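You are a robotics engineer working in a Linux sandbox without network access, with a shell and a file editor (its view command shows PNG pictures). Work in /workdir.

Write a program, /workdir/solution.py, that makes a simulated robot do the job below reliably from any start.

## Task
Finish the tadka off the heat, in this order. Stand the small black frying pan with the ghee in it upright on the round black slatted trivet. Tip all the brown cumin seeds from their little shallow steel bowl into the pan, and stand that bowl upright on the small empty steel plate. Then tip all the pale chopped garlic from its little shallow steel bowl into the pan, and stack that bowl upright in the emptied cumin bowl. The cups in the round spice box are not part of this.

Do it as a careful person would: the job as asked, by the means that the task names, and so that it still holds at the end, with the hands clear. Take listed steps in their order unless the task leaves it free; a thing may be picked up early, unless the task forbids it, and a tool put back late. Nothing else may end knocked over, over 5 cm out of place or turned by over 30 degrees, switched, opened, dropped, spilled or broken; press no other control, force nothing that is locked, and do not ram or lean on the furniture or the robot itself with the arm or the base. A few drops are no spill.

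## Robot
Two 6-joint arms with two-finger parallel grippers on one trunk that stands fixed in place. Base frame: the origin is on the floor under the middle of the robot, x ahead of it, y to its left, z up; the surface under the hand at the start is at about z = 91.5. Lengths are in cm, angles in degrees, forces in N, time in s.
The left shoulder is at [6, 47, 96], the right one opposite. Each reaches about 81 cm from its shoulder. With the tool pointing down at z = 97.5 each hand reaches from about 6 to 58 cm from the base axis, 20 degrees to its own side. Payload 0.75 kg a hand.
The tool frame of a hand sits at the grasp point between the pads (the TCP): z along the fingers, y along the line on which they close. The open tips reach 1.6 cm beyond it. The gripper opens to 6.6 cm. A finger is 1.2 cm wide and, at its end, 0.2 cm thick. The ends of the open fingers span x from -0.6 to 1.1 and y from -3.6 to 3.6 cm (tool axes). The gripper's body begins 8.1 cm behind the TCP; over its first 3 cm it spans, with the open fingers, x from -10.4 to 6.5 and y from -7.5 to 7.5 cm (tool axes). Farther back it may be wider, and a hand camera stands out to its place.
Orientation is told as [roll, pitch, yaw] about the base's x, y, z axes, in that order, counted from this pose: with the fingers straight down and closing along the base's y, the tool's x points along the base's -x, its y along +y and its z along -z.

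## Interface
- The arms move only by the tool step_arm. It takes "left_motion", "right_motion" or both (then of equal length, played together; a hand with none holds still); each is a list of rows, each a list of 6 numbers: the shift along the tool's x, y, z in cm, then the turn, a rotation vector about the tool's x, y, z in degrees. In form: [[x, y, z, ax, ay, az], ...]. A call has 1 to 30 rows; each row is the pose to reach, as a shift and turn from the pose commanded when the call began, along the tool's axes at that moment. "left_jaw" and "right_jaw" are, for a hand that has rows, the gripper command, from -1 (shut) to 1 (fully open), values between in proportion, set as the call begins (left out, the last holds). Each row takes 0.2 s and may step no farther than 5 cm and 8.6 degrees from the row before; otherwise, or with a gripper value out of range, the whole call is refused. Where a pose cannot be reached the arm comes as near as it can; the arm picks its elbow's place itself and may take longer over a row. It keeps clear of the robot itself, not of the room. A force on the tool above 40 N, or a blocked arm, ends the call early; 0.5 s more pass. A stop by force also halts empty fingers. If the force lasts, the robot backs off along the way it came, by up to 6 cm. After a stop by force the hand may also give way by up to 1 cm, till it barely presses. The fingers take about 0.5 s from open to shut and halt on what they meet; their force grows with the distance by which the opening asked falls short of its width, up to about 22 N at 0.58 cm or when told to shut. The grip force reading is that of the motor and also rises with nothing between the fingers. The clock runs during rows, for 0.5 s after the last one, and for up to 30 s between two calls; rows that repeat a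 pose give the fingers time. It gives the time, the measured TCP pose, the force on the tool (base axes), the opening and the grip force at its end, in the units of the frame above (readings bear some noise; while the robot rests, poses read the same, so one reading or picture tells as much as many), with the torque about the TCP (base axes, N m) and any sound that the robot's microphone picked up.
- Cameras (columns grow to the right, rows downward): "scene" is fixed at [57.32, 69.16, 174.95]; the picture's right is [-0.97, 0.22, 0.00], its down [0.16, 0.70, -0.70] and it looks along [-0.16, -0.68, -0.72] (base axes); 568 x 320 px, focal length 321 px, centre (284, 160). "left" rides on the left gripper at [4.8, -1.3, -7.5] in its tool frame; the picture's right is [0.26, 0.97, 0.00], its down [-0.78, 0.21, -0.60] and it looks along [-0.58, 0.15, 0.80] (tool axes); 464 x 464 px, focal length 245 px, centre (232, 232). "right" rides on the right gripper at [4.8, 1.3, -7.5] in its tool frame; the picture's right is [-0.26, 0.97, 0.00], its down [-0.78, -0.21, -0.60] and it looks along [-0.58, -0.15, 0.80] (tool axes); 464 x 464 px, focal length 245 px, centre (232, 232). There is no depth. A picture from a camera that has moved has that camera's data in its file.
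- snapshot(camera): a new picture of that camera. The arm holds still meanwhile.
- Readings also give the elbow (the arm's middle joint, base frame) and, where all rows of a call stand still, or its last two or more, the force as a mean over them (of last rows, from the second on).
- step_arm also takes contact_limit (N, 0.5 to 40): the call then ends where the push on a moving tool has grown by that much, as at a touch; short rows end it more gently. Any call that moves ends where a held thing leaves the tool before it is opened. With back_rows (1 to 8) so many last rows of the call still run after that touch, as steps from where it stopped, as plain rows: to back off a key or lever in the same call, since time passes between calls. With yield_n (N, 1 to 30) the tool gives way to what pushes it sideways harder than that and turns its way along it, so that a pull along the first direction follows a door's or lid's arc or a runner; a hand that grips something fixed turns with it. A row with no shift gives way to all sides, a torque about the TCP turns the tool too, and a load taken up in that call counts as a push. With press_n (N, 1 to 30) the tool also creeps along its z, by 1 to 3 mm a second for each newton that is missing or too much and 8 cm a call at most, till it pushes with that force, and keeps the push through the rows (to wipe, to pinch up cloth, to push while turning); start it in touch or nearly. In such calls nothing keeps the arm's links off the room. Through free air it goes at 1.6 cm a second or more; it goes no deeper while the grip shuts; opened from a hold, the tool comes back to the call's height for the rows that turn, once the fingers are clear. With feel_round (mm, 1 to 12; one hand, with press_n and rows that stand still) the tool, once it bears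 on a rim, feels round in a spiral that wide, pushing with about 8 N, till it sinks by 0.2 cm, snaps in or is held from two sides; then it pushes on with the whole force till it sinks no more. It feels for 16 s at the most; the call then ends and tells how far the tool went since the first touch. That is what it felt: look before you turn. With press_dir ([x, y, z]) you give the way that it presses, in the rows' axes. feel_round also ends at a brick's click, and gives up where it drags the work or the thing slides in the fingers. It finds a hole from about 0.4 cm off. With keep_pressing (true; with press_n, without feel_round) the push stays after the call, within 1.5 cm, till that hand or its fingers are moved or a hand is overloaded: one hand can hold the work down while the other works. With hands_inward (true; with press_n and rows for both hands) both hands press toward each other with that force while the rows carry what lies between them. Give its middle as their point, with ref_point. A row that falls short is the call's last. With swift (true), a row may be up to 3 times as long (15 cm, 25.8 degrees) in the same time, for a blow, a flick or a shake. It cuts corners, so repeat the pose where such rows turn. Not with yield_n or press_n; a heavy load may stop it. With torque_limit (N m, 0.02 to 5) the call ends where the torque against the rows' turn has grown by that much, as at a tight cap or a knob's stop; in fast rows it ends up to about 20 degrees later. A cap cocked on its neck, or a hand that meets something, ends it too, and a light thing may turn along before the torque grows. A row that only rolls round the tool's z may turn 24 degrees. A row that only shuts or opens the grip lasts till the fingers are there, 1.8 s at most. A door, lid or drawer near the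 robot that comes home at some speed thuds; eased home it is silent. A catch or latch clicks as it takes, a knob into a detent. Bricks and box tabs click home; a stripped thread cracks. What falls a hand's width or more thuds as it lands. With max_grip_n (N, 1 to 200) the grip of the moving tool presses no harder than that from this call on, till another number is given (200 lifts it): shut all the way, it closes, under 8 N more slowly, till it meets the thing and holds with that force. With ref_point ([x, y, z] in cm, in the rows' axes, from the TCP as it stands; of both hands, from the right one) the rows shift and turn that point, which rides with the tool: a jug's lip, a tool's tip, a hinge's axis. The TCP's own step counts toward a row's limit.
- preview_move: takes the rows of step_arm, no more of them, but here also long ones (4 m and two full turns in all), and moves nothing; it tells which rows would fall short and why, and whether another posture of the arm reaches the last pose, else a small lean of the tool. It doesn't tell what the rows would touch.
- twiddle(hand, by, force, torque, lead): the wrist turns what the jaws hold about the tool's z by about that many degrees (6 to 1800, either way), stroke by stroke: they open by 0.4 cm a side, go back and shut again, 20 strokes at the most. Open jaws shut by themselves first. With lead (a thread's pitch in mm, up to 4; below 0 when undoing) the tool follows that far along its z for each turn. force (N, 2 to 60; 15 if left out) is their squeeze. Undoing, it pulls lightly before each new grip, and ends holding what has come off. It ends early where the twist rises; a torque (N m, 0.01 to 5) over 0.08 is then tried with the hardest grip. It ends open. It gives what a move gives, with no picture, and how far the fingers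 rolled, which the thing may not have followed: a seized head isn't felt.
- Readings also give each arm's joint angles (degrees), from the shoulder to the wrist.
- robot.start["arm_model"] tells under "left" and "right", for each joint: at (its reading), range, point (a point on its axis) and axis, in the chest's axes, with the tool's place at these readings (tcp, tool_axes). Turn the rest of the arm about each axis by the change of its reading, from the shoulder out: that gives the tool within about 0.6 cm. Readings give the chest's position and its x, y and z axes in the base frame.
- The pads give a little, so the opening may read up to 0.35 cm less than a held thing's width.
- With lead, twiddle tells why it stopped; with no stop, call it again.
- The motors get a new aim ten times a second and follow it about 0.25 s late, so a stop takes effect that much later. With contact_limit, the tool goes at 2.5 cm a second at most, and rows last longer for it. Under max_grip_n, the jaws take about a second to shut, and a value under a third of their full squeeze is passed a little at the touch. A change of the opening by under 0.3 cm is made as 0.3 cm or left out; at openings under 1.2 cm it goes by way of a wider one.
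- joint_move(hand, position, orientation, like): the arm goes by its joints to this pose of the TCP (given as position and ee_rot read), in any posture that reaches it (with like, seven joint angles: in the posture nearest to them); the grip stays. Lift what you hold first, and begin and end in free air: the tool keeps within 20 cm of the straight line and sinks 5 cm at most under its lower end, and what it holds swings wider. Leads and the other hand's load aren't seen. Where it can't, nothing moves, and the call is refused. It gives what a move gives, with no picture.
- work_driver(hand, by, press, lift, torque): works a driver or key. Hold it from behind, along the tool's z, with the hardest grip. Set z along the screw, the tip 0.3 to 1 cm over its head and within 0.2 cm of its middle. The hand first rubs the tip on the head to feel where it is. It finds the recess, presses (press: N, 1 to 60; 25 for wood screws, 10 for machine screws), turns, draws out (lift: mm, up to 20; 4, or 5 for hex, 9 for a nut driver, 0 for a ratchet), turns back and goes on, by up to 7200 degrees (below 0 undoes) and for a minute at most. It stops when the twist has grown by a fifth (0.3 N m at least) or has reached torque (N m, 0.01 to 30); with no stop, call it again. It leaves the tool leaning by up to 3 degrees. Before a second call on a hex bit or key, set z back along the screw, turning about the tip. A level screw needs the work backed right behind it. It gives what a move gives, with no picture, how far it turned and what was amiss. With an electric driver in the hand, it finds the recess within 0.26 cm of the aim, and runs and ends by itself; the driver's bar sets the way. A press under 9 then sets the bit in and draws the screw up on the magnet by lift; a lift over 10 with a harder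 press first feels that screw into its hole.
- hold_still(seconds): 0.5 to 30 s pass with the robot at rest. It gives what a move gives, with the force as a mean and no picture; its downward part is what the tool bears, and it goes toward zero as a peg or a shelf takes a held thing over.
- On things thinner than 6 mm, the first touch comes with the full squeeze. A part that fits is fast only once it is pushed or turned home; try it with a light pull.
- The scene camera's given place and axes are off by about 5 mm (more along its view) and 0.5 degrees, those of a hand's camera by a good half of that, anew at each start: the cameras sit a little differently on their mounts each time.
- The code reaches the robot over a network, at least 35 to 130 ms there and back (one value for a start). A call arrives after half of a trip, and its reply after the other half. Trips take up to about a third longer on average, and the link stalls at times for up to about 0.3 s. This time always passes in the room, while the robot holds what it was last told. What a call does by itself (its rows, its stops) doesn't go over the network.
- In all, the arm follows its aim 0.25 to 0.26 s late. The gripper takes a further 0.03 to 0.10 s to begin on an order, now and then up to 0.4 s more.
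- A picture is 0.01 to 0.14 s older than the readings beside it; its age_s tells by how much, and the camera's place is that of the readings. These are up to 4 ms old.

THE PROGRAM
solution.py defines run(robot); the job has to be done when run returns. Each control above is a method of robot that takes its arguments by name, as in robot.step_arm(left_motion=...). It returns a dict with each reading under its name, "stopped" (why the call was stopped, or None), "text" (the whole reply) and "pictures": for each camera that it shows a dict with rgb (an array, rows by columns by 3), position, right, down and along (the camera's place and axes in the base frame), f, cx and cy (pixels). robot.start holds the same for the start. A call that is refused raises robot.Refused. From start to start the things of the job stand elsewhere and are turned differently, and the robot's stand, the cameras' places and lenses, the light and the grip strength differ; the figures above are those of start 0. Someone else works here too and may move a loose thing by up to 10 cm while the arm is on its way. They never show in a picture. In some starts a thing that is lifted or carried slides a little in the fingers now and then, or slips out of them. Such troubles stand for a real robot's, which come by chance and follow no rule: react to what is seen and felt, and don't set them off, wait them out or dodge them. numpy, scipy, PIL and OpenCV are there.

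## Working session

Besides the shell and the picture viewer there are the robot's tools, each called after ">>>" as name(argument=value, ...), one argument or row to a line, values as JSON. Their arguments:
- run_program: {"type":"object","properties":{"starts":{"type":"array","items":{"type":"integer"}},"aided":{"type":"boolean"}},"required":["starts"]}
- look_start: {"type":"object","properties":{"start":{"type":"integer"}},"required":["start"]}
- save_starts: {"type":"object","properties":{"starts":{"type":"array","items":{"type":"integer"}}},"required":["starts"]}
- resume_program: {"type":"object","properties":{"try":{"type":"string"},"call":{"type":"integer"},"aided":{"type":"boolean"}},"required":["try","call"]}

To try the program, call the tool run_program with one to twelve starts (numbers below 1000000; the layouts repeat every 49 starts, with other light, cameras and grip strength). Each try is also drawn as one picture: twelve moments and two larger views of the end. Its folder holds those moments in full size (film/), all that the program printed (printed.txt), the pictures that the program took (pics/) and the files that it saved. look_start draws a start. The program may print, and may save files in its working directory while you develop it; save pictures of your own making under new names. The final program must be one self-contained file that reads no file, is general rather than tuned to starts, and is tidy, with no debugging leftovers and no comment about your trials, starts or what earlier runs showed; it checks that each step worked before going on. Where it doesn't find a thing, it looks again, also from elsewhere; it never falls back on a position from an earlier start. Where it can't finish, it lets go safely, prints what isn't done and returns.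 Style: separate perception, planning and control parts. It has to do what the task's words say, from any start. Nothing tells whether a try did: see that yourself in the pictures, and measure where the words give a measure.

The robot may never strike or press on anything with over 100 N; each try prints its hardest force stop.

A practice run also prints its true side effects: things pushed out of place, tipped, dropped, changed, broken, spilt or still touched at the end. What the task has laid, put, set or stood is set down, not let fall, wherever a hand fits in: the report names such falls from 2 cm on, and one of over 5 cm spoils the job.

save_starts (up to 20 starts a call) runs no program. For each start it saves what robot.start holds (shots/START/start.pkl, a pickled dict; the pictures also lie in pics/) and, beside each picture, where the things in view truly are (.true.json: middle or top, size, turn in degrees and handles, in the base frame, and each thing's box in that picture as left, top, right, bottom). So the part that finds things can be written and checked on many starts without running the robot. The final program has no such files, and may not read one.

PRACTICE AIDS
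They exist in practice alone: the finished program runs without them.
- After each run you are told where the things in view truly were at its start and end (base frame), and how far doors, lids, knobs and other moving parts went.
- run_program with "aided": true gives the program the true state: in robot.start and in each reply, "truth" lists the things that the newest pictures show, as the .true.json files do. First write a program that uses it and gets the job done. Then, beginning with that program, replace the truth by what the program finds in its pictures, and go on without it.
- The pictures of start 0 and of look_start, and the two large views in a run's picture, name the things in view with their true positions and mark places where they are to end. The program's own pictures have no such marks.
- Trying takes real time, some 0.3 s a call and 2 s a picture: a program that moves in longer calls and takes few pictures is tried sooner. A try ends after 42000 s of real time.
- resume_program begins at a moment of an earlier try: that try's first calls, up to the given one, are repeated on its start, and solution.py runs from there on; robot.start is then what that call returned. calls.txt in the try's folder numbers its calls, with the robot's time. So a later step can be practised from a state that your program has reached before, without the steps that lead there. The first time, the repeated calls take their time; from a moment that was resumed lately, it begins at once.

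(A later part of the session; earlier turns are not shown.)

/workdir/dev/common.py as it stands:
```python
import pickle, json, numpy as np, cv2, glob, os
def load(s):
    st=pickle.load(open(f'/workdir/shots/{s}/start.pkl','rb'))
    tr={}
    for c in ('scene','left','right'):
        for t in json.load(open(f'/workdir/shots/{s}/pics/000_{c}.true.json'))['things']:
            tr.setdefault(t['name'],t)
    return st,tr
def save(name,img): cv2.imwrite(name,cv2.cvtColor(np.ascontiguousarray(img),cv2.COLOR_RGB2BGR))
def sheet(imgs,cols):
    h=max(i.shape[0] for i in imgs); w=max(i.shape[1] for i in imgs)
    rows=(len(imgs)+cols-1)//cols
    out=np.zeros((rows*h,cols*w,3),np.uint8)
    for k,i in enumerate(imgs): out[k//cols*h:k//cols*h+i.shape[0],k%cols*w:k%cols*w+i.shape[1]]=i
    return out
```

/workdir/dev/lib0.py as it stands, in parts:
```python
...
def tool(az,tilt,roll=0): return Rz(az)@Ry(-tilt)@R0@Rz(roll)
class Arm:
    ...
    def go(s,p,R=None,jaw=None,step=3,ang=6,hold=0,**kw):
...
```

View /workdir/dev/a.png

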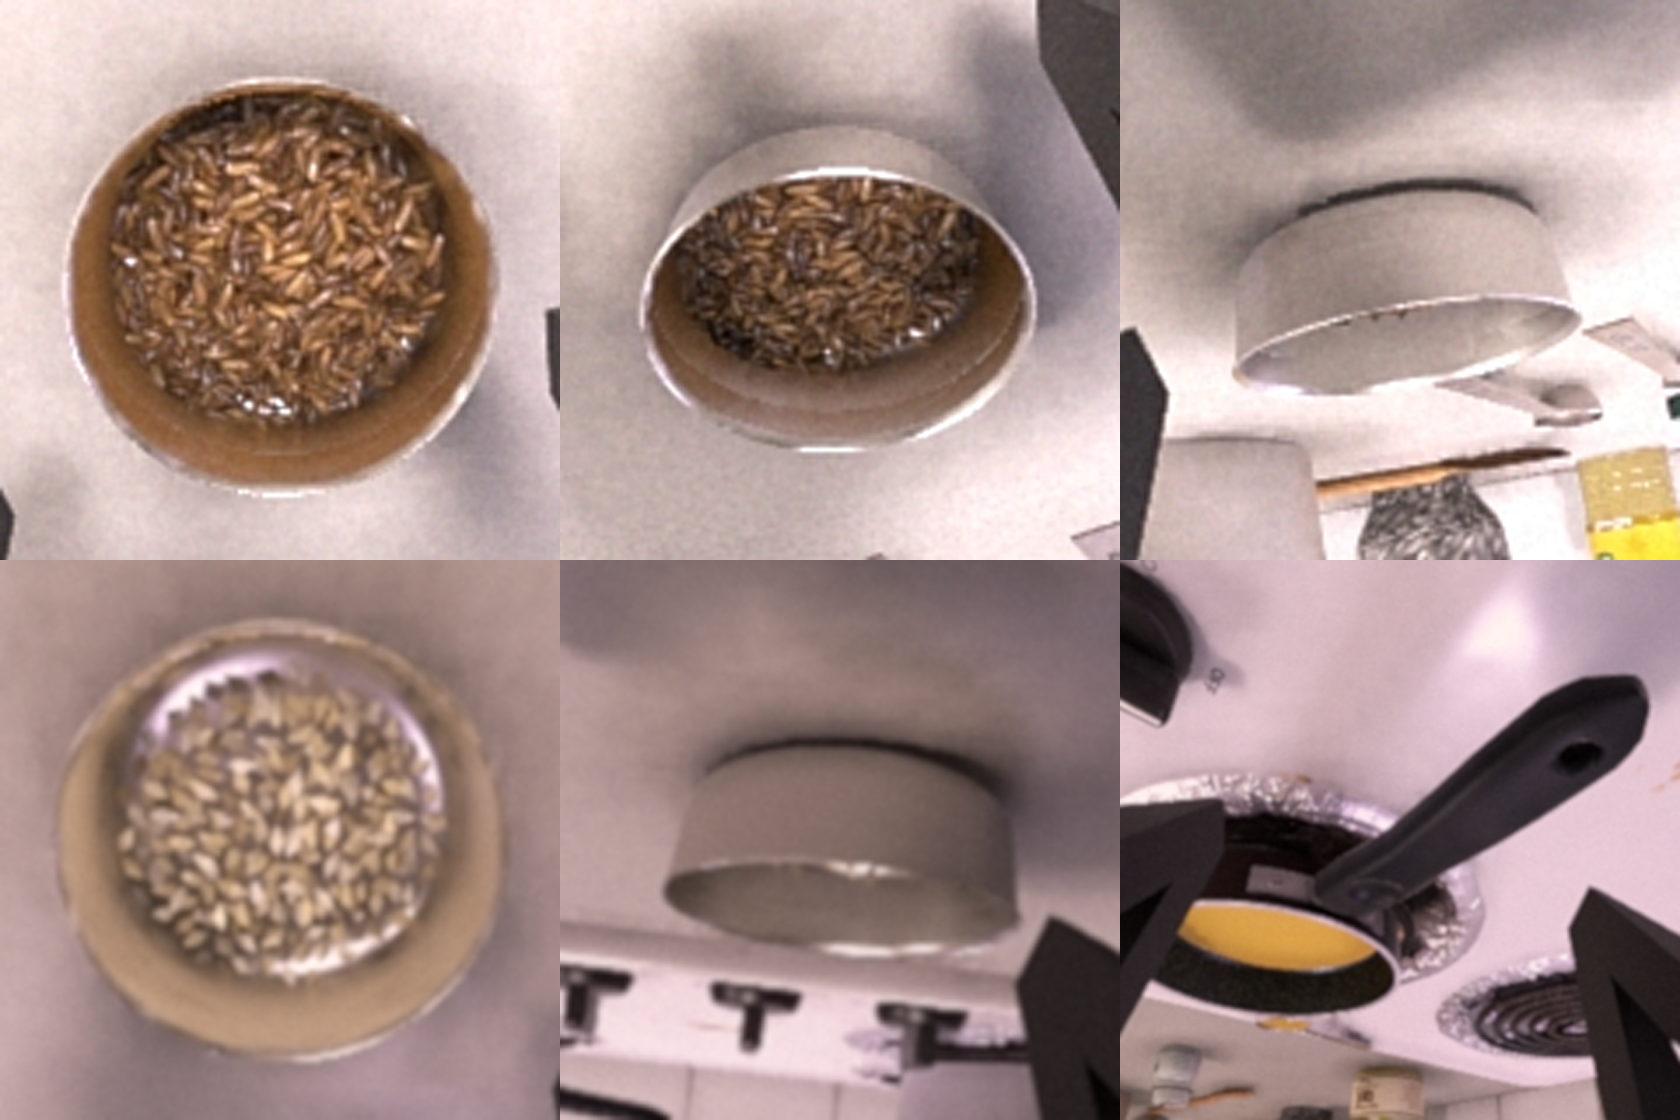

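```bash
cd /workdir/dev; cat >> common.py <<'E'
def proj(p,X):
    d=np.asarray(X,float)-p['position']; z=d@p['along']
    return np.stack([p['cx']+p['f']*(d@p['right'])/z,p['cy']+p['f']*(d@p['down'])/z],-1)
def circ(c,r,n=48):
    a=np.linspace(0,2*np.pi,n); return np.asarray(c,float)+np.stack([r*np.cos(a),r*np.sin(a),0*a],-1)
def poly(im,uv,col=(0,255,0),k=1):
    if np.abs(uv).max()<5000: cv2.polylines(im,[np.round((uv*k-0.5)*16).astype(np.int32)],False,col,1,cv2.LINE_AA,4)
E
python3 -c "
from common import *
L=pickle.load(open('../runs/003_start0/log.pkl','rb'))
ims=[]
for o in L:
    p=list(o['pictures'].values())[0]; im=p['rgb'].copy()
    if im.shape[0]!=464: continue
    for c,r in (([46.4,-38.7,93.7],3.1),([39.8,36.5,93.7],3.1),([67.9,12.7,96.6],6.35)):
        if (np.array(c)-p['position'])@p['along']>8: poly(im,proj(p,circ(c,r)))
    ims.append(im)
save('a.png',sheet([ims[i] for i in (0,1,3,5,6,7,8,9)],4))
print([t for t in L[-2]['truth']])
"
```

```text
[{'name': 'small frying pan', 'centre': [67.2, 19.3, 95.7], 'size': [26.0, 12.7, 5.0], 'yaw': 96.0, 'tilt': 0, 'foot_top_z': [93.1, 98.2], 'handles': [[66.5, 26.7, 97.2]]}, {'name': 'trivet', 'centre': [40.5, 5.9, 92.4], 'size': [18.0, 18.0, 1.8], 'yaw': -65.0, 'tilt': 0, 'foot_top_z': [91.5, 93.3]}, {'name': 'cumin bowl', 'centre': [46.4, -38.7, 92.6], 'size': [6.2, 6.2, 2.2], 'yaw': -86.0, 'tilt': 0, 'foot_top_z': [91.5, 93.7]}, {'name': 'chilli plate', 'centre': [34.5, -25.7, 92.3], 'size': [14.4, 14.0, 1.5], 'yaw': 80.0, 'tilt': 0, 'foot_top_z': [91.5, 93.0]}, {'name': 'garlic bowl', 'centre': [39.8, 36.5, 92.6], 'size': [6.2, 6.2, 2.2], 'yaw': 4.0, 'tilt': 0, 'foot_top_z': [91.5, 93.7]}, {'name': 'back right knob', 'centre': [58.1, 29.2, 93.2], 'handles': [[58.1, 29.2, 94.0]], 'moves': 'turns', 'axis': [0.0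, 0.0, -1.0], 'pivot': [58.1, 29.2, 92.2], 'now': 0.0, 'shut_open': [0.0, 180.0]}, {'name': 'front right knob', 'centre': [58.1, 22.7, 93.2], 'handles': [[58.1, 22.7, 94.0]], 'moves': 'turns', 'axis': [0.0, 0.0, -1.0], 'pivot': [58.1, 22.7, 92.2], 'now': 0.0, 'shut_open': [0.0, 180.0]}, {'name': 'back left knob', 'centre': [58.1, 35.7, 93.2], 'handles': [[58.1, 35.7, 94.0]], 'moves': 'turns', 'axis': [0.0, 0.0, -1.0], 'pivot': [58.1, 35.7, 92.2], 'now': 0.0, 'shut_open': [0.0, 180.0]}, {'name': 'front left knob', 'centre': [58.1, 42.2, 93.2], 'handles': [[58.1, 42.2, 94.0]], 'moves': 'turns', 'axis': [0.0, 0.0, -1.0], 'pivot': [58.1, 42.2, 92.2], 'now': 0.0, 'shut_open': [0.0, 180.0]}, {'name': 'front right coil', 'centre': [69.3, 11.5, 92.8], 'handles': [[76.7, 11.5, 92.8]], 'moves': 'turns', 'axis': [0.0, -1.0, 0.0], 'pivot': [60.8, 11.5, 92.6], 'now': -0.0, 'shut_open': [0.0, 100.0]}, {'name': 'small drip bowl', 'centre': [69.5, 11.5, 90.8], 'size': [20.3, 20.3, 3.6], 'yaw': -90.0, 'tilt': 0, 'foot_top_z': [88.9, 92.6]}, {'name': 'quarter teaspoon', 'centre': [61.0, -32.1, 91.6], 'size': [10.3, 1.7, 0.9], 'yaw': -158.0, 'tilt': 5, 'foot_top_z': [90.7, 92.5], 'handles': [[61.0, -32.1, 92.0]]}, {'name': 'measuring teaspoon', 'centre': [62.0, -37.1, 91.7], 'size': [11.8, 2.7, 1.4], 'yaw': -152.0, 'tilt': 7, 'foot_top_z': [90.2, 93.1], 'handles': [[61.5, -37.4, 92.2]]}, {'name': 'garam masala cup', 'centre': [61.8, -55.1, 93.7], 'size': [6.0, 5.8, 3.6], 'yaw': -90.0, 'tilt': 0, 'foot_top_z': [91.9, 95.5]}, {'name': 'ground coriander cup', 'centre': [66.1, -50.4, 93.7], 'size': [6.0, 5.8, 3.6], 'yaw': -90.0, 'tilt': 0, 'foot_top_z': [91.9, 95.5]}, {'name': 'measuring tablespoon', 'centre': [79.4, -2.0, 92.7], 'size': [13.8, 3.8, 2.0], 'yaw': -23.0, 'tilt': 6, 'foot_top_z':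 [90.9, 94.5], 'handles': [[80.4, -2.5, 93.5]]}]
```

View /workdir/dev/a.png

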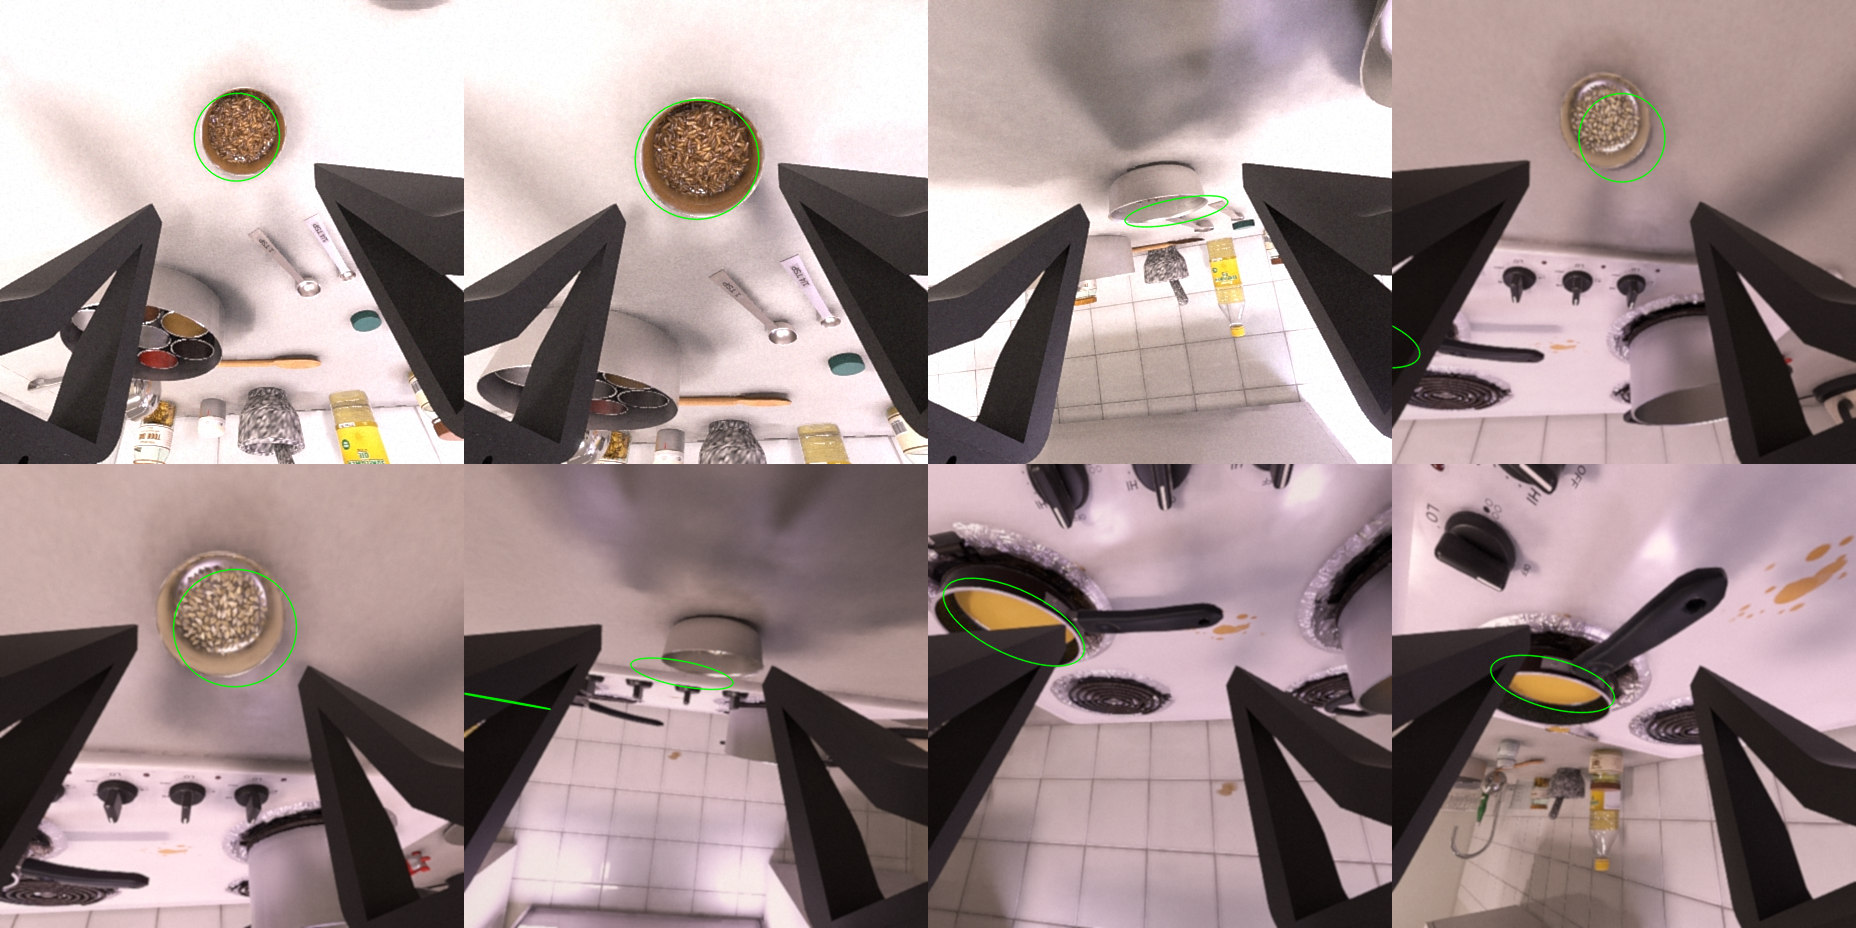

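View /workdir/runs/003_start0/film.png

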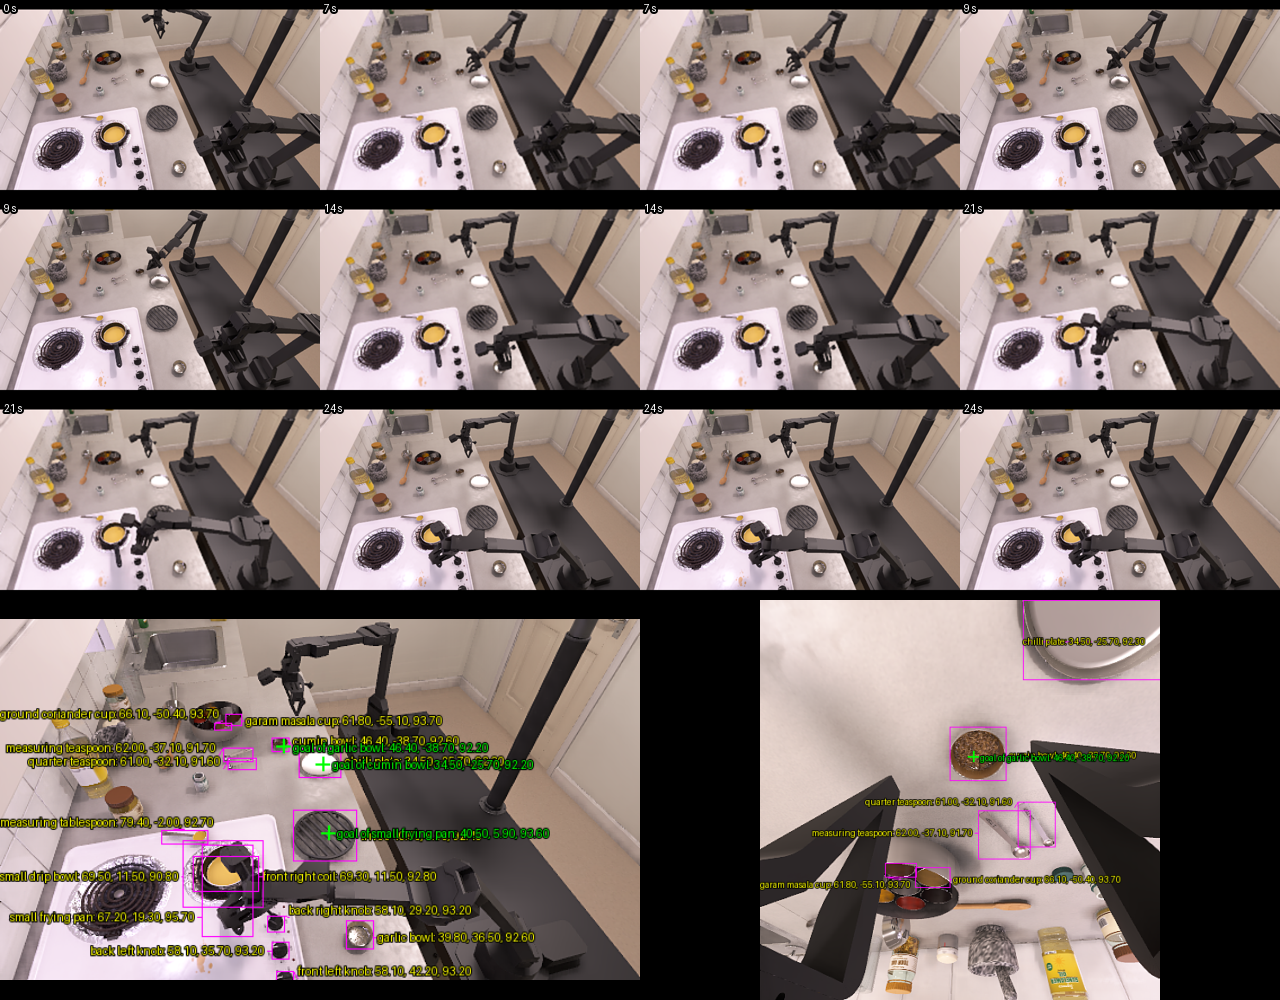

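```bash
cd /workdir; ls runs/003_start0/film; python3 -c "
from PIL import Image; import glob
for f in sorted(glob.glob('runs/003_start0/film/*.png'))[:3]: print(Image.open(f).size)"
```

```text
00_0s.png
01_7s.png
02_7s.png
03_9s.png
04_9s.png
05_14s.png
06_14s.png
07_21s.png
08_21s.png
09_24s.png
10_24s.png
11_24s.png
(640, 400)
(640, 400)
(640, 400)
```

```bash
cd /workdir; cat dev/lib0.py > solution.py; cat >> solution.py <<'E'
def run(robot):
    L=Arm(robot,'left'); R=Arm(robot,'right')
    log=[]
    def snap(c):
        o=robot.snapshot(camera=c); o['Rp']=R.p; o['RR']=R.R; o['gap']=R.gap; o['Lp']=L.p; o['LR']=L.R; o['Lgap']=L.gap; log.append(o); return o
    L.go([32,17,122],tool(-80,50))
    R.go([35,-12,112],tool(0,0),jaw=-1); snap('left')
    R.go([35,-12,112],tool(90,0)); snap('left')
    R.go([35,-12,112],tool(180,0)); snap('left')
    R.go([35,-12,112],tool(90,0),jaw=1); snap('left')
    R.go([35,-8,120],tool(90,80),jaw=-1); snap('left')
    for j in (1,0.5,0,-0.5,-1):
        L.go(L.cp,jaw=j,hold=4); snap('left')
    pickle.dump(log,open('log.pkl','wb'))
E
```

```text
(no output)
```

>>> run_program(
  starts=[2],
)

```text
start 2: the program ran to its end; ended at 31 s after 21 calls; force stops 0; side effects: none; picture: runs/004_start2/film.png
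truly, at the start (base frame, cm): small frying pan middle [67.2, 19.3, 95.7], turned 96.0 degrees; trivet middle [42.3, -1.7, 92.4], turned 15.0 degrees; cumin bowl middle [50.5, -23.3, 92.6], turned 158.0 degrees; chilli plate middle [36.8, -21.7, 92.3], turned -85.0 degrees; garlic bowl middle [42.1, 19.9, 92.6], turned 180.0 degrees; front left knob middle [58.1, 42.2, 93.2], turned to 0.0 degrees (shut 0.0, open 180.0); back left knob middle [58.1, 35.7, 93.2], turned to 0.0 degrees (shut 0.0, open 180.0); garam masala cup middle [61.8, -55.1, 93.7], turned -90.0 degrees; back right knob middle [58.1, 29.2, 93.2], turned to 0.0 degrees (shut 0.0, open 180.0); measuring teaspoon middle [62.0, -37.1, 91.7], turned -152.0 degrees; quarter teaspoon middle [61.0, -32.1, 91.6], turned -158.0 degrees; ground coriander cup middle [66.1, -50.4, 93.7], turned -90.0 degrees; salt cup middle [63.7, -61.2, 93.7], turned -90.0 degrees; top right drawer unit pan drawer middle [50.1, -53.0, 77.8], slid to 0.0 (shut 0.0, open 47.5); front right knob middle [58.1, 22.7, 93.2], turned to 0.0 degrees (shut 0.0, open 180.0)
truly, at the end (base frame, cm): small frying pan middle [67.2, 19.3, 95.7], turned 96.0 degrees; trivet middle [42.3, -1.7, 92.4], turned 15.0 degrees; cumin bowl middle [50.5, -23.3, 92.6], turned 158.0 degrees; chilli plate middle [36.8, -21.7, 92.3], turned -85.0 degrees; garlic bowl middle [42.1, 19.9, 92.6], turned 180.0 degrees; front right knob middle [58.1, 22.7, 93.2], turned to 0.0 degrees (shut 0.0, open 180.0); back right knob middle [58.1, 29.2, 93.2], turned to 0.0 degrees (shut 0.0, open 180.0); back left knob middle [58.1, 35.7, 93.2], turned to 0.0 degrees (shut 0.0, open 180.0); quarter teaspoon middle [61.0, -32.1, 91.6], turned -158.0 degrees
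truly, parts that move: front left knob turns from 0 (shut) to 180 (open) degrees: 0 at the start, 0 to 0 on the way, 0 at the end; back left knob turns from 0 (shut) to 180 (open) degrees: 0 at the start, 0 to 0 on the way, 0 at the end; back right knob turns from 0 (shut) to 180 (open) degrees: 0 at the start, 0 to 0 on the way, 0 at the end; top right drawer unit pan drawer slides from 0 (shut) to 475 (open) mm: 0 at the start, 0 to 0 on the way, 0 at the end; front right knob turns from 0 (shut) to 180 (open) degrees: 0 at the start, 0 to 0 on the way, 0 at the end
left t 4.0 cmd [ 32.  17. 122.] err [-0.08  0.22 -0.23] [0.8 0.1 0.3] q [32.7, -13.6, 0.0, 87.6, 35.6, 71.5, -47.8] f [-4.9, 4.6, -3.3] gap 6.6 None []
right t 7.0 cmd [ 35. -12. 112.] err [-0.01 -0.17 -0.02] [-0.9  0.  -0.1] q [50.4, 23.9, 0.0, 44.7, -0.5, 112.1, 50.3] f [-14.9, -20.3, -17.2] gap 0.0 None []
right t 10.7 cmd [ 35. -12. 112.] err [ 0.1   0.04 -0.11] [-0.6 -0.2 -0.3] q [50.6, 24.2, 0.0, 44.3, -0.7, 111.8, -39.4] f [-4.2, -4.6, -1.5] gap 0.0 None []
right t 14.6 cmd [ 35. -12. 112.] err [ 0.05  0.08 -0.23] [-0.9  0.  -0.2] q [50.6, 24.3, 0.0, 44.5, -0.6, 111.8, -129.4] f [-14.1, -17.7, -15.4] gap 0.0 None []
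right t 18.3 cmd [ 35. -12. 112.] err [ 0.05  0.14 -0.32] [-0.6 -0.   0.4] q [50.6, 24.3, 0.0, 44.7, -0.5, 111.6, -40.0] f [-6.1, -8.3, -7.2] gap 6.55 None []
right t 21.9 cmd [ 35.  -8. 120.] err [ 0.42  0.46 -1.25] [-1.7  0.6  0.1] q [34.0, -0.3, 0.0, 96.5, 79.9, 55.8, -88.9] f [15.0, 9.9, 5.4] gap 0.0 None []
left t 23.6 cmd [ 32.  17. 122.] err [ 0.01  0.05 -0.19] [ 0.4 -0.1  0.3] q [32.8, -13.5, 0.0, 87.6, 35.8, 71.1, -48.1] f [-1.6, 1.0, 0.2] gap 6.6 None []
left t 25.5 cmd [ 32.  17. 122.] err [ 0.02  0.04 -0.2 ] [ 0.4 -0.1  0.3] q [32.8, -13.5, 0.0, 87.6, 35.8, 71.1, -48.1] f [-0.7, 1.5, -1.0] gap 4.99 None []
left t 27.2 cmd [ 32.  17. 122.] err [ 0.02  0.04 -0.2 ] [ 0.4 -0.1  0.3] q [32.8, -13.4, 0.0, 87.6, 35.8, 71.1, -48.1] f [-2.0, 0.9, -1.4] gap 3.29 None []
left t 29.1 cmd [ 32.  17. 122.] err [ 0.02  0.04 -0.21] [ 0.4 -0.1  0.3] q [32.8, -13.4, 0.0, 87.6, 35.8, 71.1, -48.1] f [-1.4, 1.4, -1.4] gap 1.7 None []
left t 31.0 cmd [ 32.  17. 122.] err [ 0.02  0.04 -0.21] [ 0.5 -0.1  0.3] q [32.8, -13.4, 0.0, 87.6, 35.8, 71.1, -48.1] f [-1.6, 1.4, -1.5] gap 0.0 None []
```

```bash
cd /workdir/dev; python3 -c "
from common import *
L=pickle.load(open('../runs/004_start2/log.pkl','rb'))
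ims=[]
for k,o in enumerate(L):
    p=o['pictures']['left']; im=p['rgb'].copy()
    im=(255*(im/255.)**0.6).astype(np.uint8)
    if k<5:
      for a,col in enumerate([(255,0,0),(0,255,0),(0,0,255)]):
        for t in range(0,21,5):
            if a<2 and t>10: continue
            uv=proj(p,o['Rp']+o['RR'][:,a]*t*(-1 if a!=1 else 1)-(o['RR'][:,2]*10 if a<2 else 0)); cv2.circle(im,tuple(int(v) for v in uv),2,col,-1)
    ims.append(im[::-1,::-1])
save('a.png',sheet([ims[i] for i in (0,1,2,3,4,7)],3))
"
```

```text
(no output)
```

View /workdir/dev/a.png

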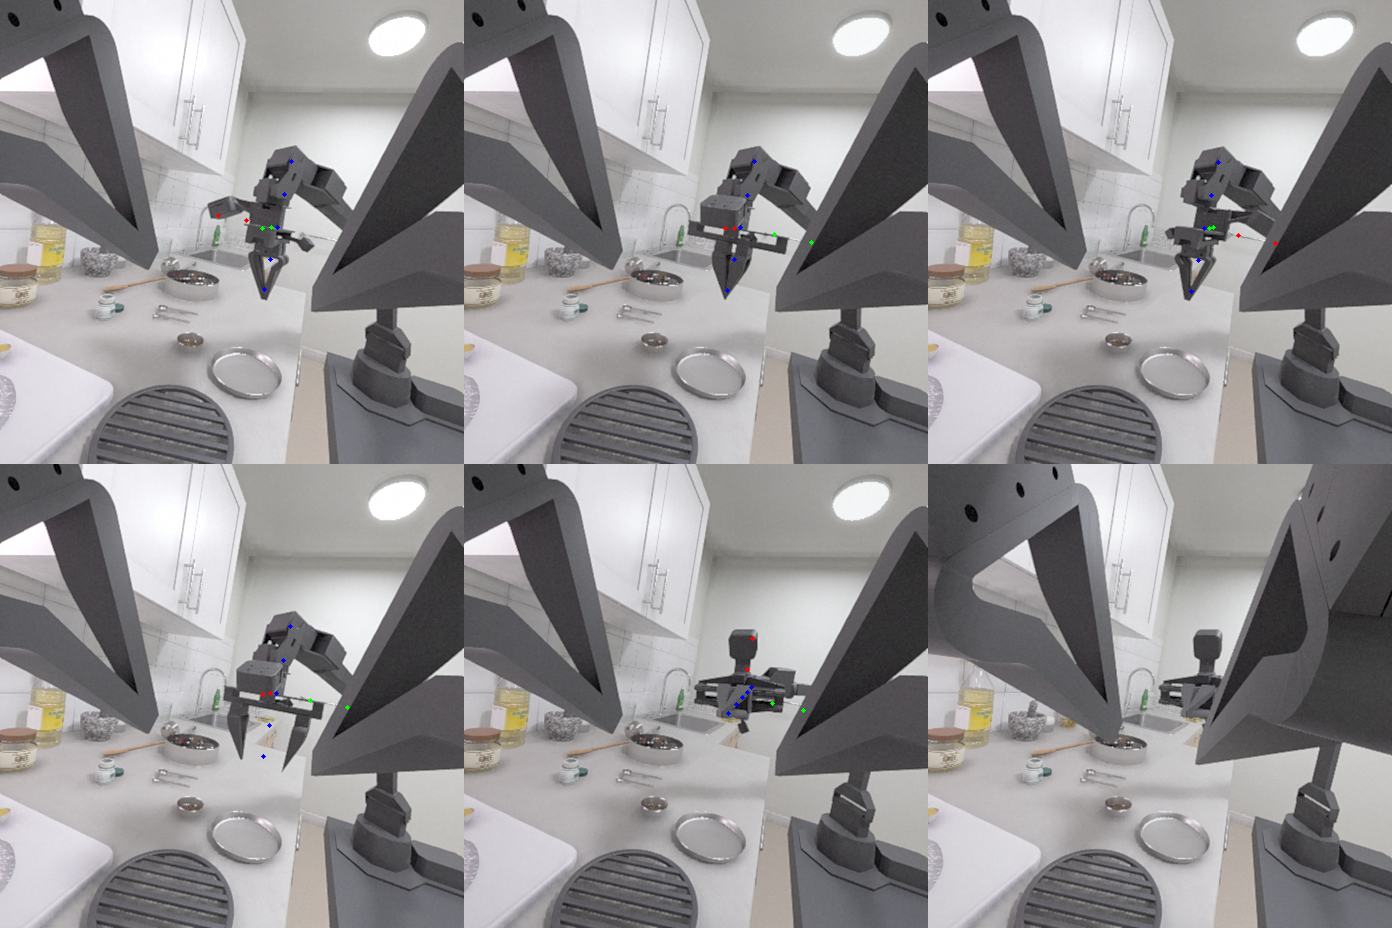

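```bash
cd /workdir/dev; python3 -c "
from common import *
L=pickle.load(open('../runs/004_start2/log.pkl','rb'))
ims=[]
for k in (0,2,3):
    p=L[k]['pictures']['left']; im=(255*(p['rgb']/255.)**0.6).astype(np.uint8)[::-1,::-1]
    ims.append(cv2.resize(im[170:320,200:340],None,fx=4,fy=4,interpolation=cv2.INTER_CUBIC))
save('a.png',sheet(ims,3))
"
```

```text
(no output)
```

View /workdir/dev/a.png

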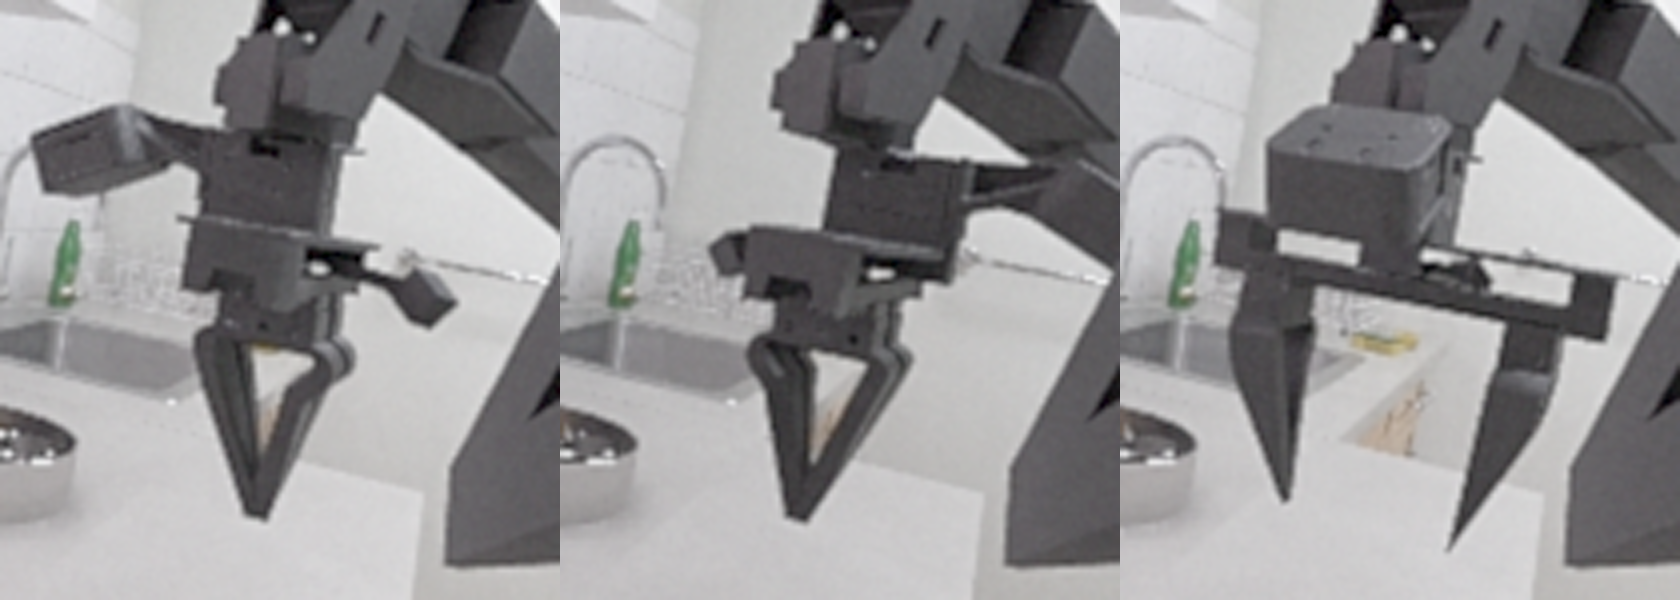

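```bash
cd /workdir
cat > dev/lib1.py <<'E'
import numpy as np, cv2, pickle
from scipy.spatial.transform import Rotation as Rot
R0=np.diag([-1.,1.,-1.])
def rot_of(rpy): return Rot.from_euler('xyz',rpy,degrees=True).as_matrix()@R0
def rv(v): return Rot.from_rotvec(np.asarray(v,float),degrees=True).as_matrix()
def vr(R): return Rot.from_matrix(R).as_rotvec(degrees=True)
def Rz(a): return rv([0,0,a])
def Ry(a): return rv([0,a,0])
def Rx(a): return rv([a,0,0])
def tool(az,tilt,roll=0): return Rz(az)@Ry(-tilt)@R0@Rz(roll)
def H(R,p):
    T=np.eye(4); T[:3,:3]=R; T[:3,3]=p; return T
def up(z): return H(np.eye(3),[0,0,z])
def ik(side,T):
    S=np.array([6,47 if side=='left' else -47,96.]); R=T[:3,:3]; d=T[:3,3]-20*R[:,2]-S
    a=np.degrees(np.arctan2(d[1],d[0])); D=np.linalg.norm(d); el=np.degrees(np.arcsin(d[2]/D))
    c=np.clip((30**2+D*D-30.585**2)/(60*D),-1,1); e2=el-np.degrees(np.arccos(c))
    M=(Rz(a)@Ry(-e2)).T@R@np.array([[0,0,1],[0,1,0],[-1,0,0.]]).T
    return np.round([D,a,np.degrees(np.arctan2(M[1,0],-M[2,0])),np.degrees(np.arccos(M[0,0])),np.degrees(np.arctan2(M[0,1],M[0,2]))],1)
LOG=[]
class Arm:
    def __init__(s,robot,side):
        s.r=robot; s.side=side; s.read(robot.start); s.aim=s.T.copy()
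    def read(s,o):
        s.o=o; s.T=H(rot_of(o[s.side+'_ee_rot']),o[s.side+'_position']); s.gap=o[s.side+'_finger_gap']; s.q=o[s.side+'_joint angles']; s.f=o[s.side+'_force']
    def path(s,Ts,jaw=None,step=2,ang=5,hold=0,**kw):
        P=[]; A=s.aim
        for B in Ts:
            d=B[:3,3]-A[:3,3]; w=vr(A[:3,:3].T@B[:3,:3]); n=int(max(1,np.ceil(np.linalg.norm(d)/step),np.ceil(np.linalg.norm(w)/ang)))
            P+=[H(A[:3,:3]@rv(w*k/n),A[:3,3]+d*k/n) for k in range(1,n+1)]; A=B
        P+=[P[-1]]*hold
        while P:
            C,P=P[:24],P[24:]; I=np.linalg.inv(s.aim)
            a={s.side+'_motion':[[*map(float,(I@B)[:3,3]),*map(float,vr((I@B)[:3,:3]))] for B in C]}
            if jaw is not None: a[s.side+'_jaw']=jaw
            o=s.r.step_arm(**a,**kw); s.read(o); s.aim=C[-1]
            print(s.side[0],o['time_s'],s.aim[:3,3].round(1),'err',(s.T-s.aim)[:3,3].round(2),vr(s.T[:3,:3]@s.aim[:3,:3].T).round(1),'q',[round(x) for x in s.q],'f',s.f,'gap',s.gap,o[s.side+'_grasp_force'],o['stopped'] or '',[l for l in o['text'].split('\n') if not l.startswith(('left','right','chest','time'))] or '')
            if o['stopped']: s.aim=s.T.copy(); break
        return o
    def go(s,T,**kw): return s.path([T],**kw)
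    def snap(s,c=None):
        o=s.r.snapshot(camera=c or s.side); o['T']=s.T; o['gap']=s.gap; LOG.append(o); return o
def truth(o): return {t['name']:t for t in o.get('truth',[])}
def show(o,*names):
    T=truth(o)
    for n in names:
        for k in T:
            if n in k: print('   TRUE',{a:b for a,b in T[k].items() if a not in('size','box')})
def dump(): pickle.dump(LOG,open('log.pkl','wb'))
E
cat dev/lib1.py > solution.py; cat >> solution.py <<'E'
def run(robot):
    T=truth(robot.start); L=Arm(robot,'left')
    p=T['small frying pan']; y=p['yaw']; u=Rz(y)[:,0]; c=np.array(p['centre'])-6.65*u; c[2]=96.8
    P=H(Rz(y+180),c)
    G=H(Rx(30)@Ry(-10)@R0,[-9.5,0,0]); G[:3,3]+=G[:3,2]*0.5
    g=P@G; print(ik('left',g))
    L.go(up(9)@g@up(-6)); L.snap()
    L.go(g@up(-8)); L.snap()
    L.go(g@up(-4)); L.snap()
    L.go(g,step=1); L.snap()
    o=L.go(g,jaw=-1,hold=3); L.snap(); show(o,'pan')
    for z in (1,2,3,4):
        o=L.go(up(z)@g,step=0.5); show(L.snap('scene'),'frying')
    L.snap()
    o=robot.hold_still(seconds=3); print(o['left_force']); show(L.snap('scene'),'frying')
    t=np.array(T['trivet']['centre']); 
    Q=H(Rz(y+180-50),[t[0],t[1],97.0])@G; print(ik('left',Q))
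    L.go(up(4)@Q,step=1.5); show(L.snap('scene'),'frying'); L.snap()
    L.go(up(-2)@Q,step=0.5,contact_limit=6); show(L.snap('scene'),'frying'); L.snap()
    L.go(L.aim,jaw=0.5,hold=3); show(L.snap('scene'),'frying')
    L.go(L.aim@up(-8)); show(L.snap('scene'),'frying'); L.snap()
    L.go(H(tool(0,0),[30,47,116]))
    dump()
E
```

```text
(no output)
```

>>> run_program(
  starts=[0],
  aided=true,
)

```text
start 0: the program ran to its end; ended at 35 s after 34 calls; force stops 0; side effects: none; picture: runs/005_start0/film.png
truly, at the start (base frame, cm): small frying pan middle [67.2, 19.3, 95.7], turned 96.0 degrees; trivet middle [40.5, 5.9, 92.4], turned -65.0 degrees; cumin bowl middle [46.4, -38.7, 92.6], turned -86.0 degrees; chilli plate middle [34.5, -25.7, 92.3], turned 80.0 degrees; garlic bowl middle [39.8, 36.5, 92.6], turned 4.0 degrees; front left knob middle [58.1, 42.2, 93.2], turned to 0.0 degrees (shut 0.0, open 180.0); back left knob middle [58.1, 35.7, 93.2], turned to 0.0 degrees (shut 0.0, open 180.0); garam masala cup middle [61.8, -55.1, 93.7], turned -90.0 degrees; back right knob middle [58.1, 29.2, 93.2], turned to 0.0 degrees (shut 0.0, open 180.0); measuring teaspoon middle [62.0, -37.1, 91.7], turned -152.0 degrees; quarter teaspoon middle [61.0, -32.1, 91.6], turned -158.0 degrees; ground coriander cup middle [66.1, -50.4, 93.7], turned -90.0 degrees; salt cup middle [63.7, -61.2, 93.7], turned -90.0 degrees; top right drawer unit pan drawer middle [50.1, -53.0, 77.8], slid to 0.0 (shut 0.0, open 47.5); front right knob middle [58.1, 22.7, 93.2], turned to 0.0 degrees (shut 0.0, open 180.0)
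truly, at the end (base frame, cm): small frying pan middle [45.6, 10.0, 95.8], turned 48.0 degrees; trivet middle [38.6, 6.3, 92.4], turned -68.0 degrees; cumin bowl middle [46.4, -38.7, 92.6], turned -86.0 degrees; chilli plate middle [34.5, -25.7, 92.3], turned 80.0 degrees; garlic bowl middle [39.8, 36.5, 92.6], turned 4.0 degrees; front left knob middle [58.1, 42.2, 93.2], turned to 0.0 degrees (shut 0.0, open 180.0); back left knob middle [58.1, 35.7, 93.2], turned to 0.0 degrees (shut 0.0, open 180.0); garam masala cup middle [61.8, -55.1, 93.7], turned -90.0 degrees; back right knob middle [58.1, 29.2, 93.2], turned to 0.0 degrees (shut 0.0, open 180.0); measuring teaspoon middle [62.0, -37.1, 91.7], turned -152.0 degrees; quarter teaspoon middle [61.0, -32.1, 91.6], turned -158.0 degrees; ground coriander cup middle [66.1, -50.4, 93.7], turned -90.0 degrees; salt cup middle [63.7, -61.2, 93.7], turned -90.0 degrees; top right drawer unit pan drawer middle [50.1, -53.0, 77.8], slid to 0.0 (shut 0.0, open 47.5); front right knob middle [58.1, 22.7, 93.2], turned to 0.0 degrees (shut 0.0, open 180.0)
truly, parts that move: front left knob turns from 0 (shut) to 180 (open) degrees: 0 at the start, 0 to 0 on the way, 0 at the end; back left knob turns from 0 (shut) to 180 (open) degrees: 0 at the start, 0 to 0 on the way, 0 at the end; back right knob turns from 0 (shut) to 180 (open) degrees: 0 at the start, 0 to 0 on the way, 0 at the end; top right drawer unit pan drawer slides from 0 (shut) to 475 (open) mm: 0 at the start, 0 to 0 on the way, 0 at the end; front right knob turns from 0 (shut) to 180 (open) degrees: 0 at the start, 0 to 0 on the way, 0 at the end; front right coil turns from 0 (shut) to 100 (open) degrees: -0 at the start, -0 to -0 on the way, -0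 at the end; front left coil turns from 0 (shut) to 100 (open) degrees: -0 at the start, -0 to -0 on the way, -0 at the end; back right coil turns from 0 (shut) to 100 (open) degrees: -0 at the start, -0 to -0 on the way, -0 at the end
4] err [-1.47  1.07 -0.6 ] [0.2 1.5 3. ] q [24, 42, 0, 44, -7, 64, -58] f [-25.4, 10.8, -7.7] gap 1.7 21.3  
   TRUE {'name': 'small frying pan', 'centre': [66.2, 19.3, 98.1], 'yaw': 109.0, 'tilt': 26, 'foot_top_z': [92.1, 104.0], 'handles': [[64.4, 26.4, 100.0]]}
l 15.6 [ 67.2  22.1 100.4] err [-1.44  1.08 -0.24] [-0.   1.2  3.2] q [24, 42, 0, 42, -7, 67, -59] f [-25.9, 12.9, -7.7] gap 1.36 19.5  
   TRUE {'name': 'small frying pan', 'centre': [66.1, 19.3, 99.6], 'yaw': 115.0, 'tilt': 45, 'foot_top_z': [91.8, 107.4], 'handles': [[64.1, 26.2, 101.6]]}
[-20.6, 9.2, -6.0]
   TRUE {'name': 'small frying pan', 'centre': [66.1, 19.3, 99.6], 'yaw': 115.0, 'tilt': 45, 'foot_top_z': [91.8, 107.5], 'handles': [[64.1, 26.2, 101.6]]}
[ 47.7 -34.5 -20.2  46.9 112.6]
l 23.1 [ 47.2  12.5 100.6] err [-0.21  0.2  -0.27] [-0.3  1.4  4.2] q [35, 17, 0, 83, 17, 52, -104] f [15.9, -8.7, 3.9] gap 1.15 22.4  
   TRUE {'name': 'small frying pan', 'centre': [44.5, 10.0, 100.2], 'yaw': 70.0, 'tilt': 36, 'foot_top_z': [91.4, 108.9], 'handles': [[47.6, 16.1, 103.4]]}
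l 25.1 [47.2 12.5 94.6] err [-0.5   0.27  4.44] [-0.8  1.2  4.3] q [35, 17, 0, 86, 18, 49, -105] f [-8.5, 4.9, -6.1] gap 1.22 21.5 stopped in row 7 (left hand): the force on the tool changed by as much as was asked; the commanded pose now lies on the row's line, as far along as the tool got ["stopped in row 7 (left hand): the force on the tool changed by as much as was asked; the commanded pose now lies on the row's line, as far along as the tool got"]
   TRUE {'name': 'small frying pan', 'centre': [44.0, 10.1, 99.2], 'yaw': 66.0, 'tilt': 27, 'foot_top_z': [91.7, 106.7], 'handles': [[47.4, 16.2, 102.1]]}
l 26.9 [46.7 12.8 99. ] err [0.04 0.01 0.03] [ 0.1 -0.2  0. ] q [35, 17, 0, 86, 18, 49, -105] f [-6.3, 4.1, -4.0] gap 4.89 0.1  
   TRUE {'name': 'small frying pan', 'centre': [45.6, 10.0, 95.8], 'yaw': 48.0, 'tilt': 0, 'foot_top_z': [93.3, 98.3], 'handles': [[50.5, 15.5, 97.3]]}
l 28.4 [ 44.7  16.5 105.8] err [ 0.08 -0.29 -1.08] [ 0.6  0.8 -0.3] q [33, 9, 0, 86, 17, 59, -105] f [6.2, -5.1, -6.0] gap 4.89 0.2  
   TRUE {'name': 'small frying pan', 'centre': [45.6, 10.0, 95.8], 'yaw': 48.0, 'tilt': 0, 'foot_top_z': [93.3, 98.3], 'handles': [[50.5, 15.5, 97.3]]}
l 34.0 [ 31.6  43.6 114.9] err [ 0.18  0.08 -0.59] [-0.5  0.7 -0.5] q [7, -19, 0, 94, 0, 102, -8] f [1.7, -0.5, -7.8] gap 4.89 0.0  
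l 35.4 [ 30.  47. 116.] err [ 0.14  0.12 -0.44] [-0.9  0.4 -0.5] q [-1, -19, 0, 91, 1, 108, -1] f [1.4, -0.5, -8.6] gap 4.89 0.1
```

```bash
cd /workdir; cut -c1-260 runs/005_start0/printed.txt | head -18; cd dev; python3 -c "
from common import *
L=pickle.load(open('../runs/005_start0/log.pkl','rb'))
ims=[o['pictures']['left']['rgb'] for o in L if 'left' in o['pictures']]
ims=[(255*(i/255.)**0.7).astype(np.uint8)[::-1,::-1] for i in ims]
save('a.png',sheet(ims[:9],3))
"
```

```text
[ 58.4 -23.8   6.2  60.9  61.4]
l 5.0 [ 64.1  22.8 110.5] err [-1.16  1.06 -0.11] [-0.1  1.3  3.2] q [24, 46, 0, 14, -7, 91, -61] f [-8.3, 4.0, -2.4] gap 6.59 0.1  
l 6.5 [ 63.1  23.  103.2] err [-1.14  0.66 -2.24] [0.8 3.4 2.9] q [25, 33, 0, 55, -8, 64, -57] f [27.2, -11.9, 5.6] gap 6.59 0.1  
l 7.8 [65.1 22.6 99.8] err [-1.68  0.76 -0.04] [0.1 1.8 2.9] q [24, 36, 0, 53, -8, 62, -57] f [-22.5, 10.2, -4.3] gap 6.59 0.0  
l 9.2 [67.2 22.1 96.4] err [-1.78  0.92 -0.24] [0.1 1.8 3. ] q [24, 42, 0, 50, -8, 59, -58] f [-23.8, 9.1, -3.3] gap 6.59 0.0  
l 11.1 [67.2 22.1 96.4] err [-1.4   1.24 -0.09] [-0.3  1.1  3.8] q [24, 42, 0, 50, -8, 59, -57] f [-3.9, 3.1, 3.7] gap 1.99 22.0  
   TRUE {'name': 'small frying pan', 'centre': [66.1, 19.4, 95.9], 'yaw': 103.0, 'tilt': 2, 'foot_top_z': [93.1, 98.6], 'handles': [[64.5, 26.6, 97.4]]}
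l 12.2 [67.2 22.1 97.4] err [-1.45  1.21 -0.51] [0.1 1.4 3.2] q [24, 42, 0, 49, -8, 60, -58] f [-25.3, 11.6, -6.5] gap 1.93 21.8  
   TRUE {'name': 'small frying pan', 'centre': [66.0, 19.5, 96.4], 'yaw': 103.0, 'tilt': 5, 'foot_top_z': [92.8, 99.9], 'handles': [[64.5, 26.6, 98.3]]}
l 13.3 [67.2 22.1 98.4] err [-1.51  1.13 -0.63] [0.3 1.6 3.1] q [24, 42, 0, 47, -8, 62, -58] f [-26.9, 11.9, -8.8] gap 1.93 22.4  
   TRUE {'name': 'small frying pan', 'centre': [65.9, 19.4, 97.2], 'yaw': 103.0, 'tilt': 6, 'foot_top_z': [93.4, 101.0], 'handles': [[64.4, 26.5, 99.2]]}
l 14.6 [67.2 22.1 99.4] err [-1.47  1.07 -0.6 ] [0.2 1.5 3. ] q [24, 42, 0, 44, -7, 64, -58] f [-25.4, 10.8, -7.7] gap 1.7 21.3  
   TRUE {'name': 'small frying pan', 'centre': [66.2, 19.3, 98.1], 'yaw': 109.0, 'tilt': 26, 'foot_top_z': [92.1, 104.0], 'handles': [[64.4, 26.4, 100.0]]}
l 15.6 [ 67.2  22.1 100.4] err [-1.44  1.08 -0.24] [-0.   1.2  3.2] q [24, 42, 0, 42, -7, 67, -59] f [-25.9, 12.9, -7.7] gap 1.36 19.5  
   TRUE {'name': 'small frying pan', 'centre': [66.1, 19.3, 99.6], 'yaw': 115.0, 'tilt': 45, 'foot_top_z': [91.8, 107.4], 'handles': [[64.1, 26.2, 101.6]]}
[-20.6, 9.2, -6.0]
   TRUE {'name': 'small frying pan', 'centre': [66.1, 19.3, 99.6], 'yaw': 115.0, 'tilt': 45, 'foot_top_z': [91.8, 107.5], 'handles': [[64.1, 26.2, 101.6]]}
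[ 47.7 -34.5 -20.2  46.9 112.6]
```

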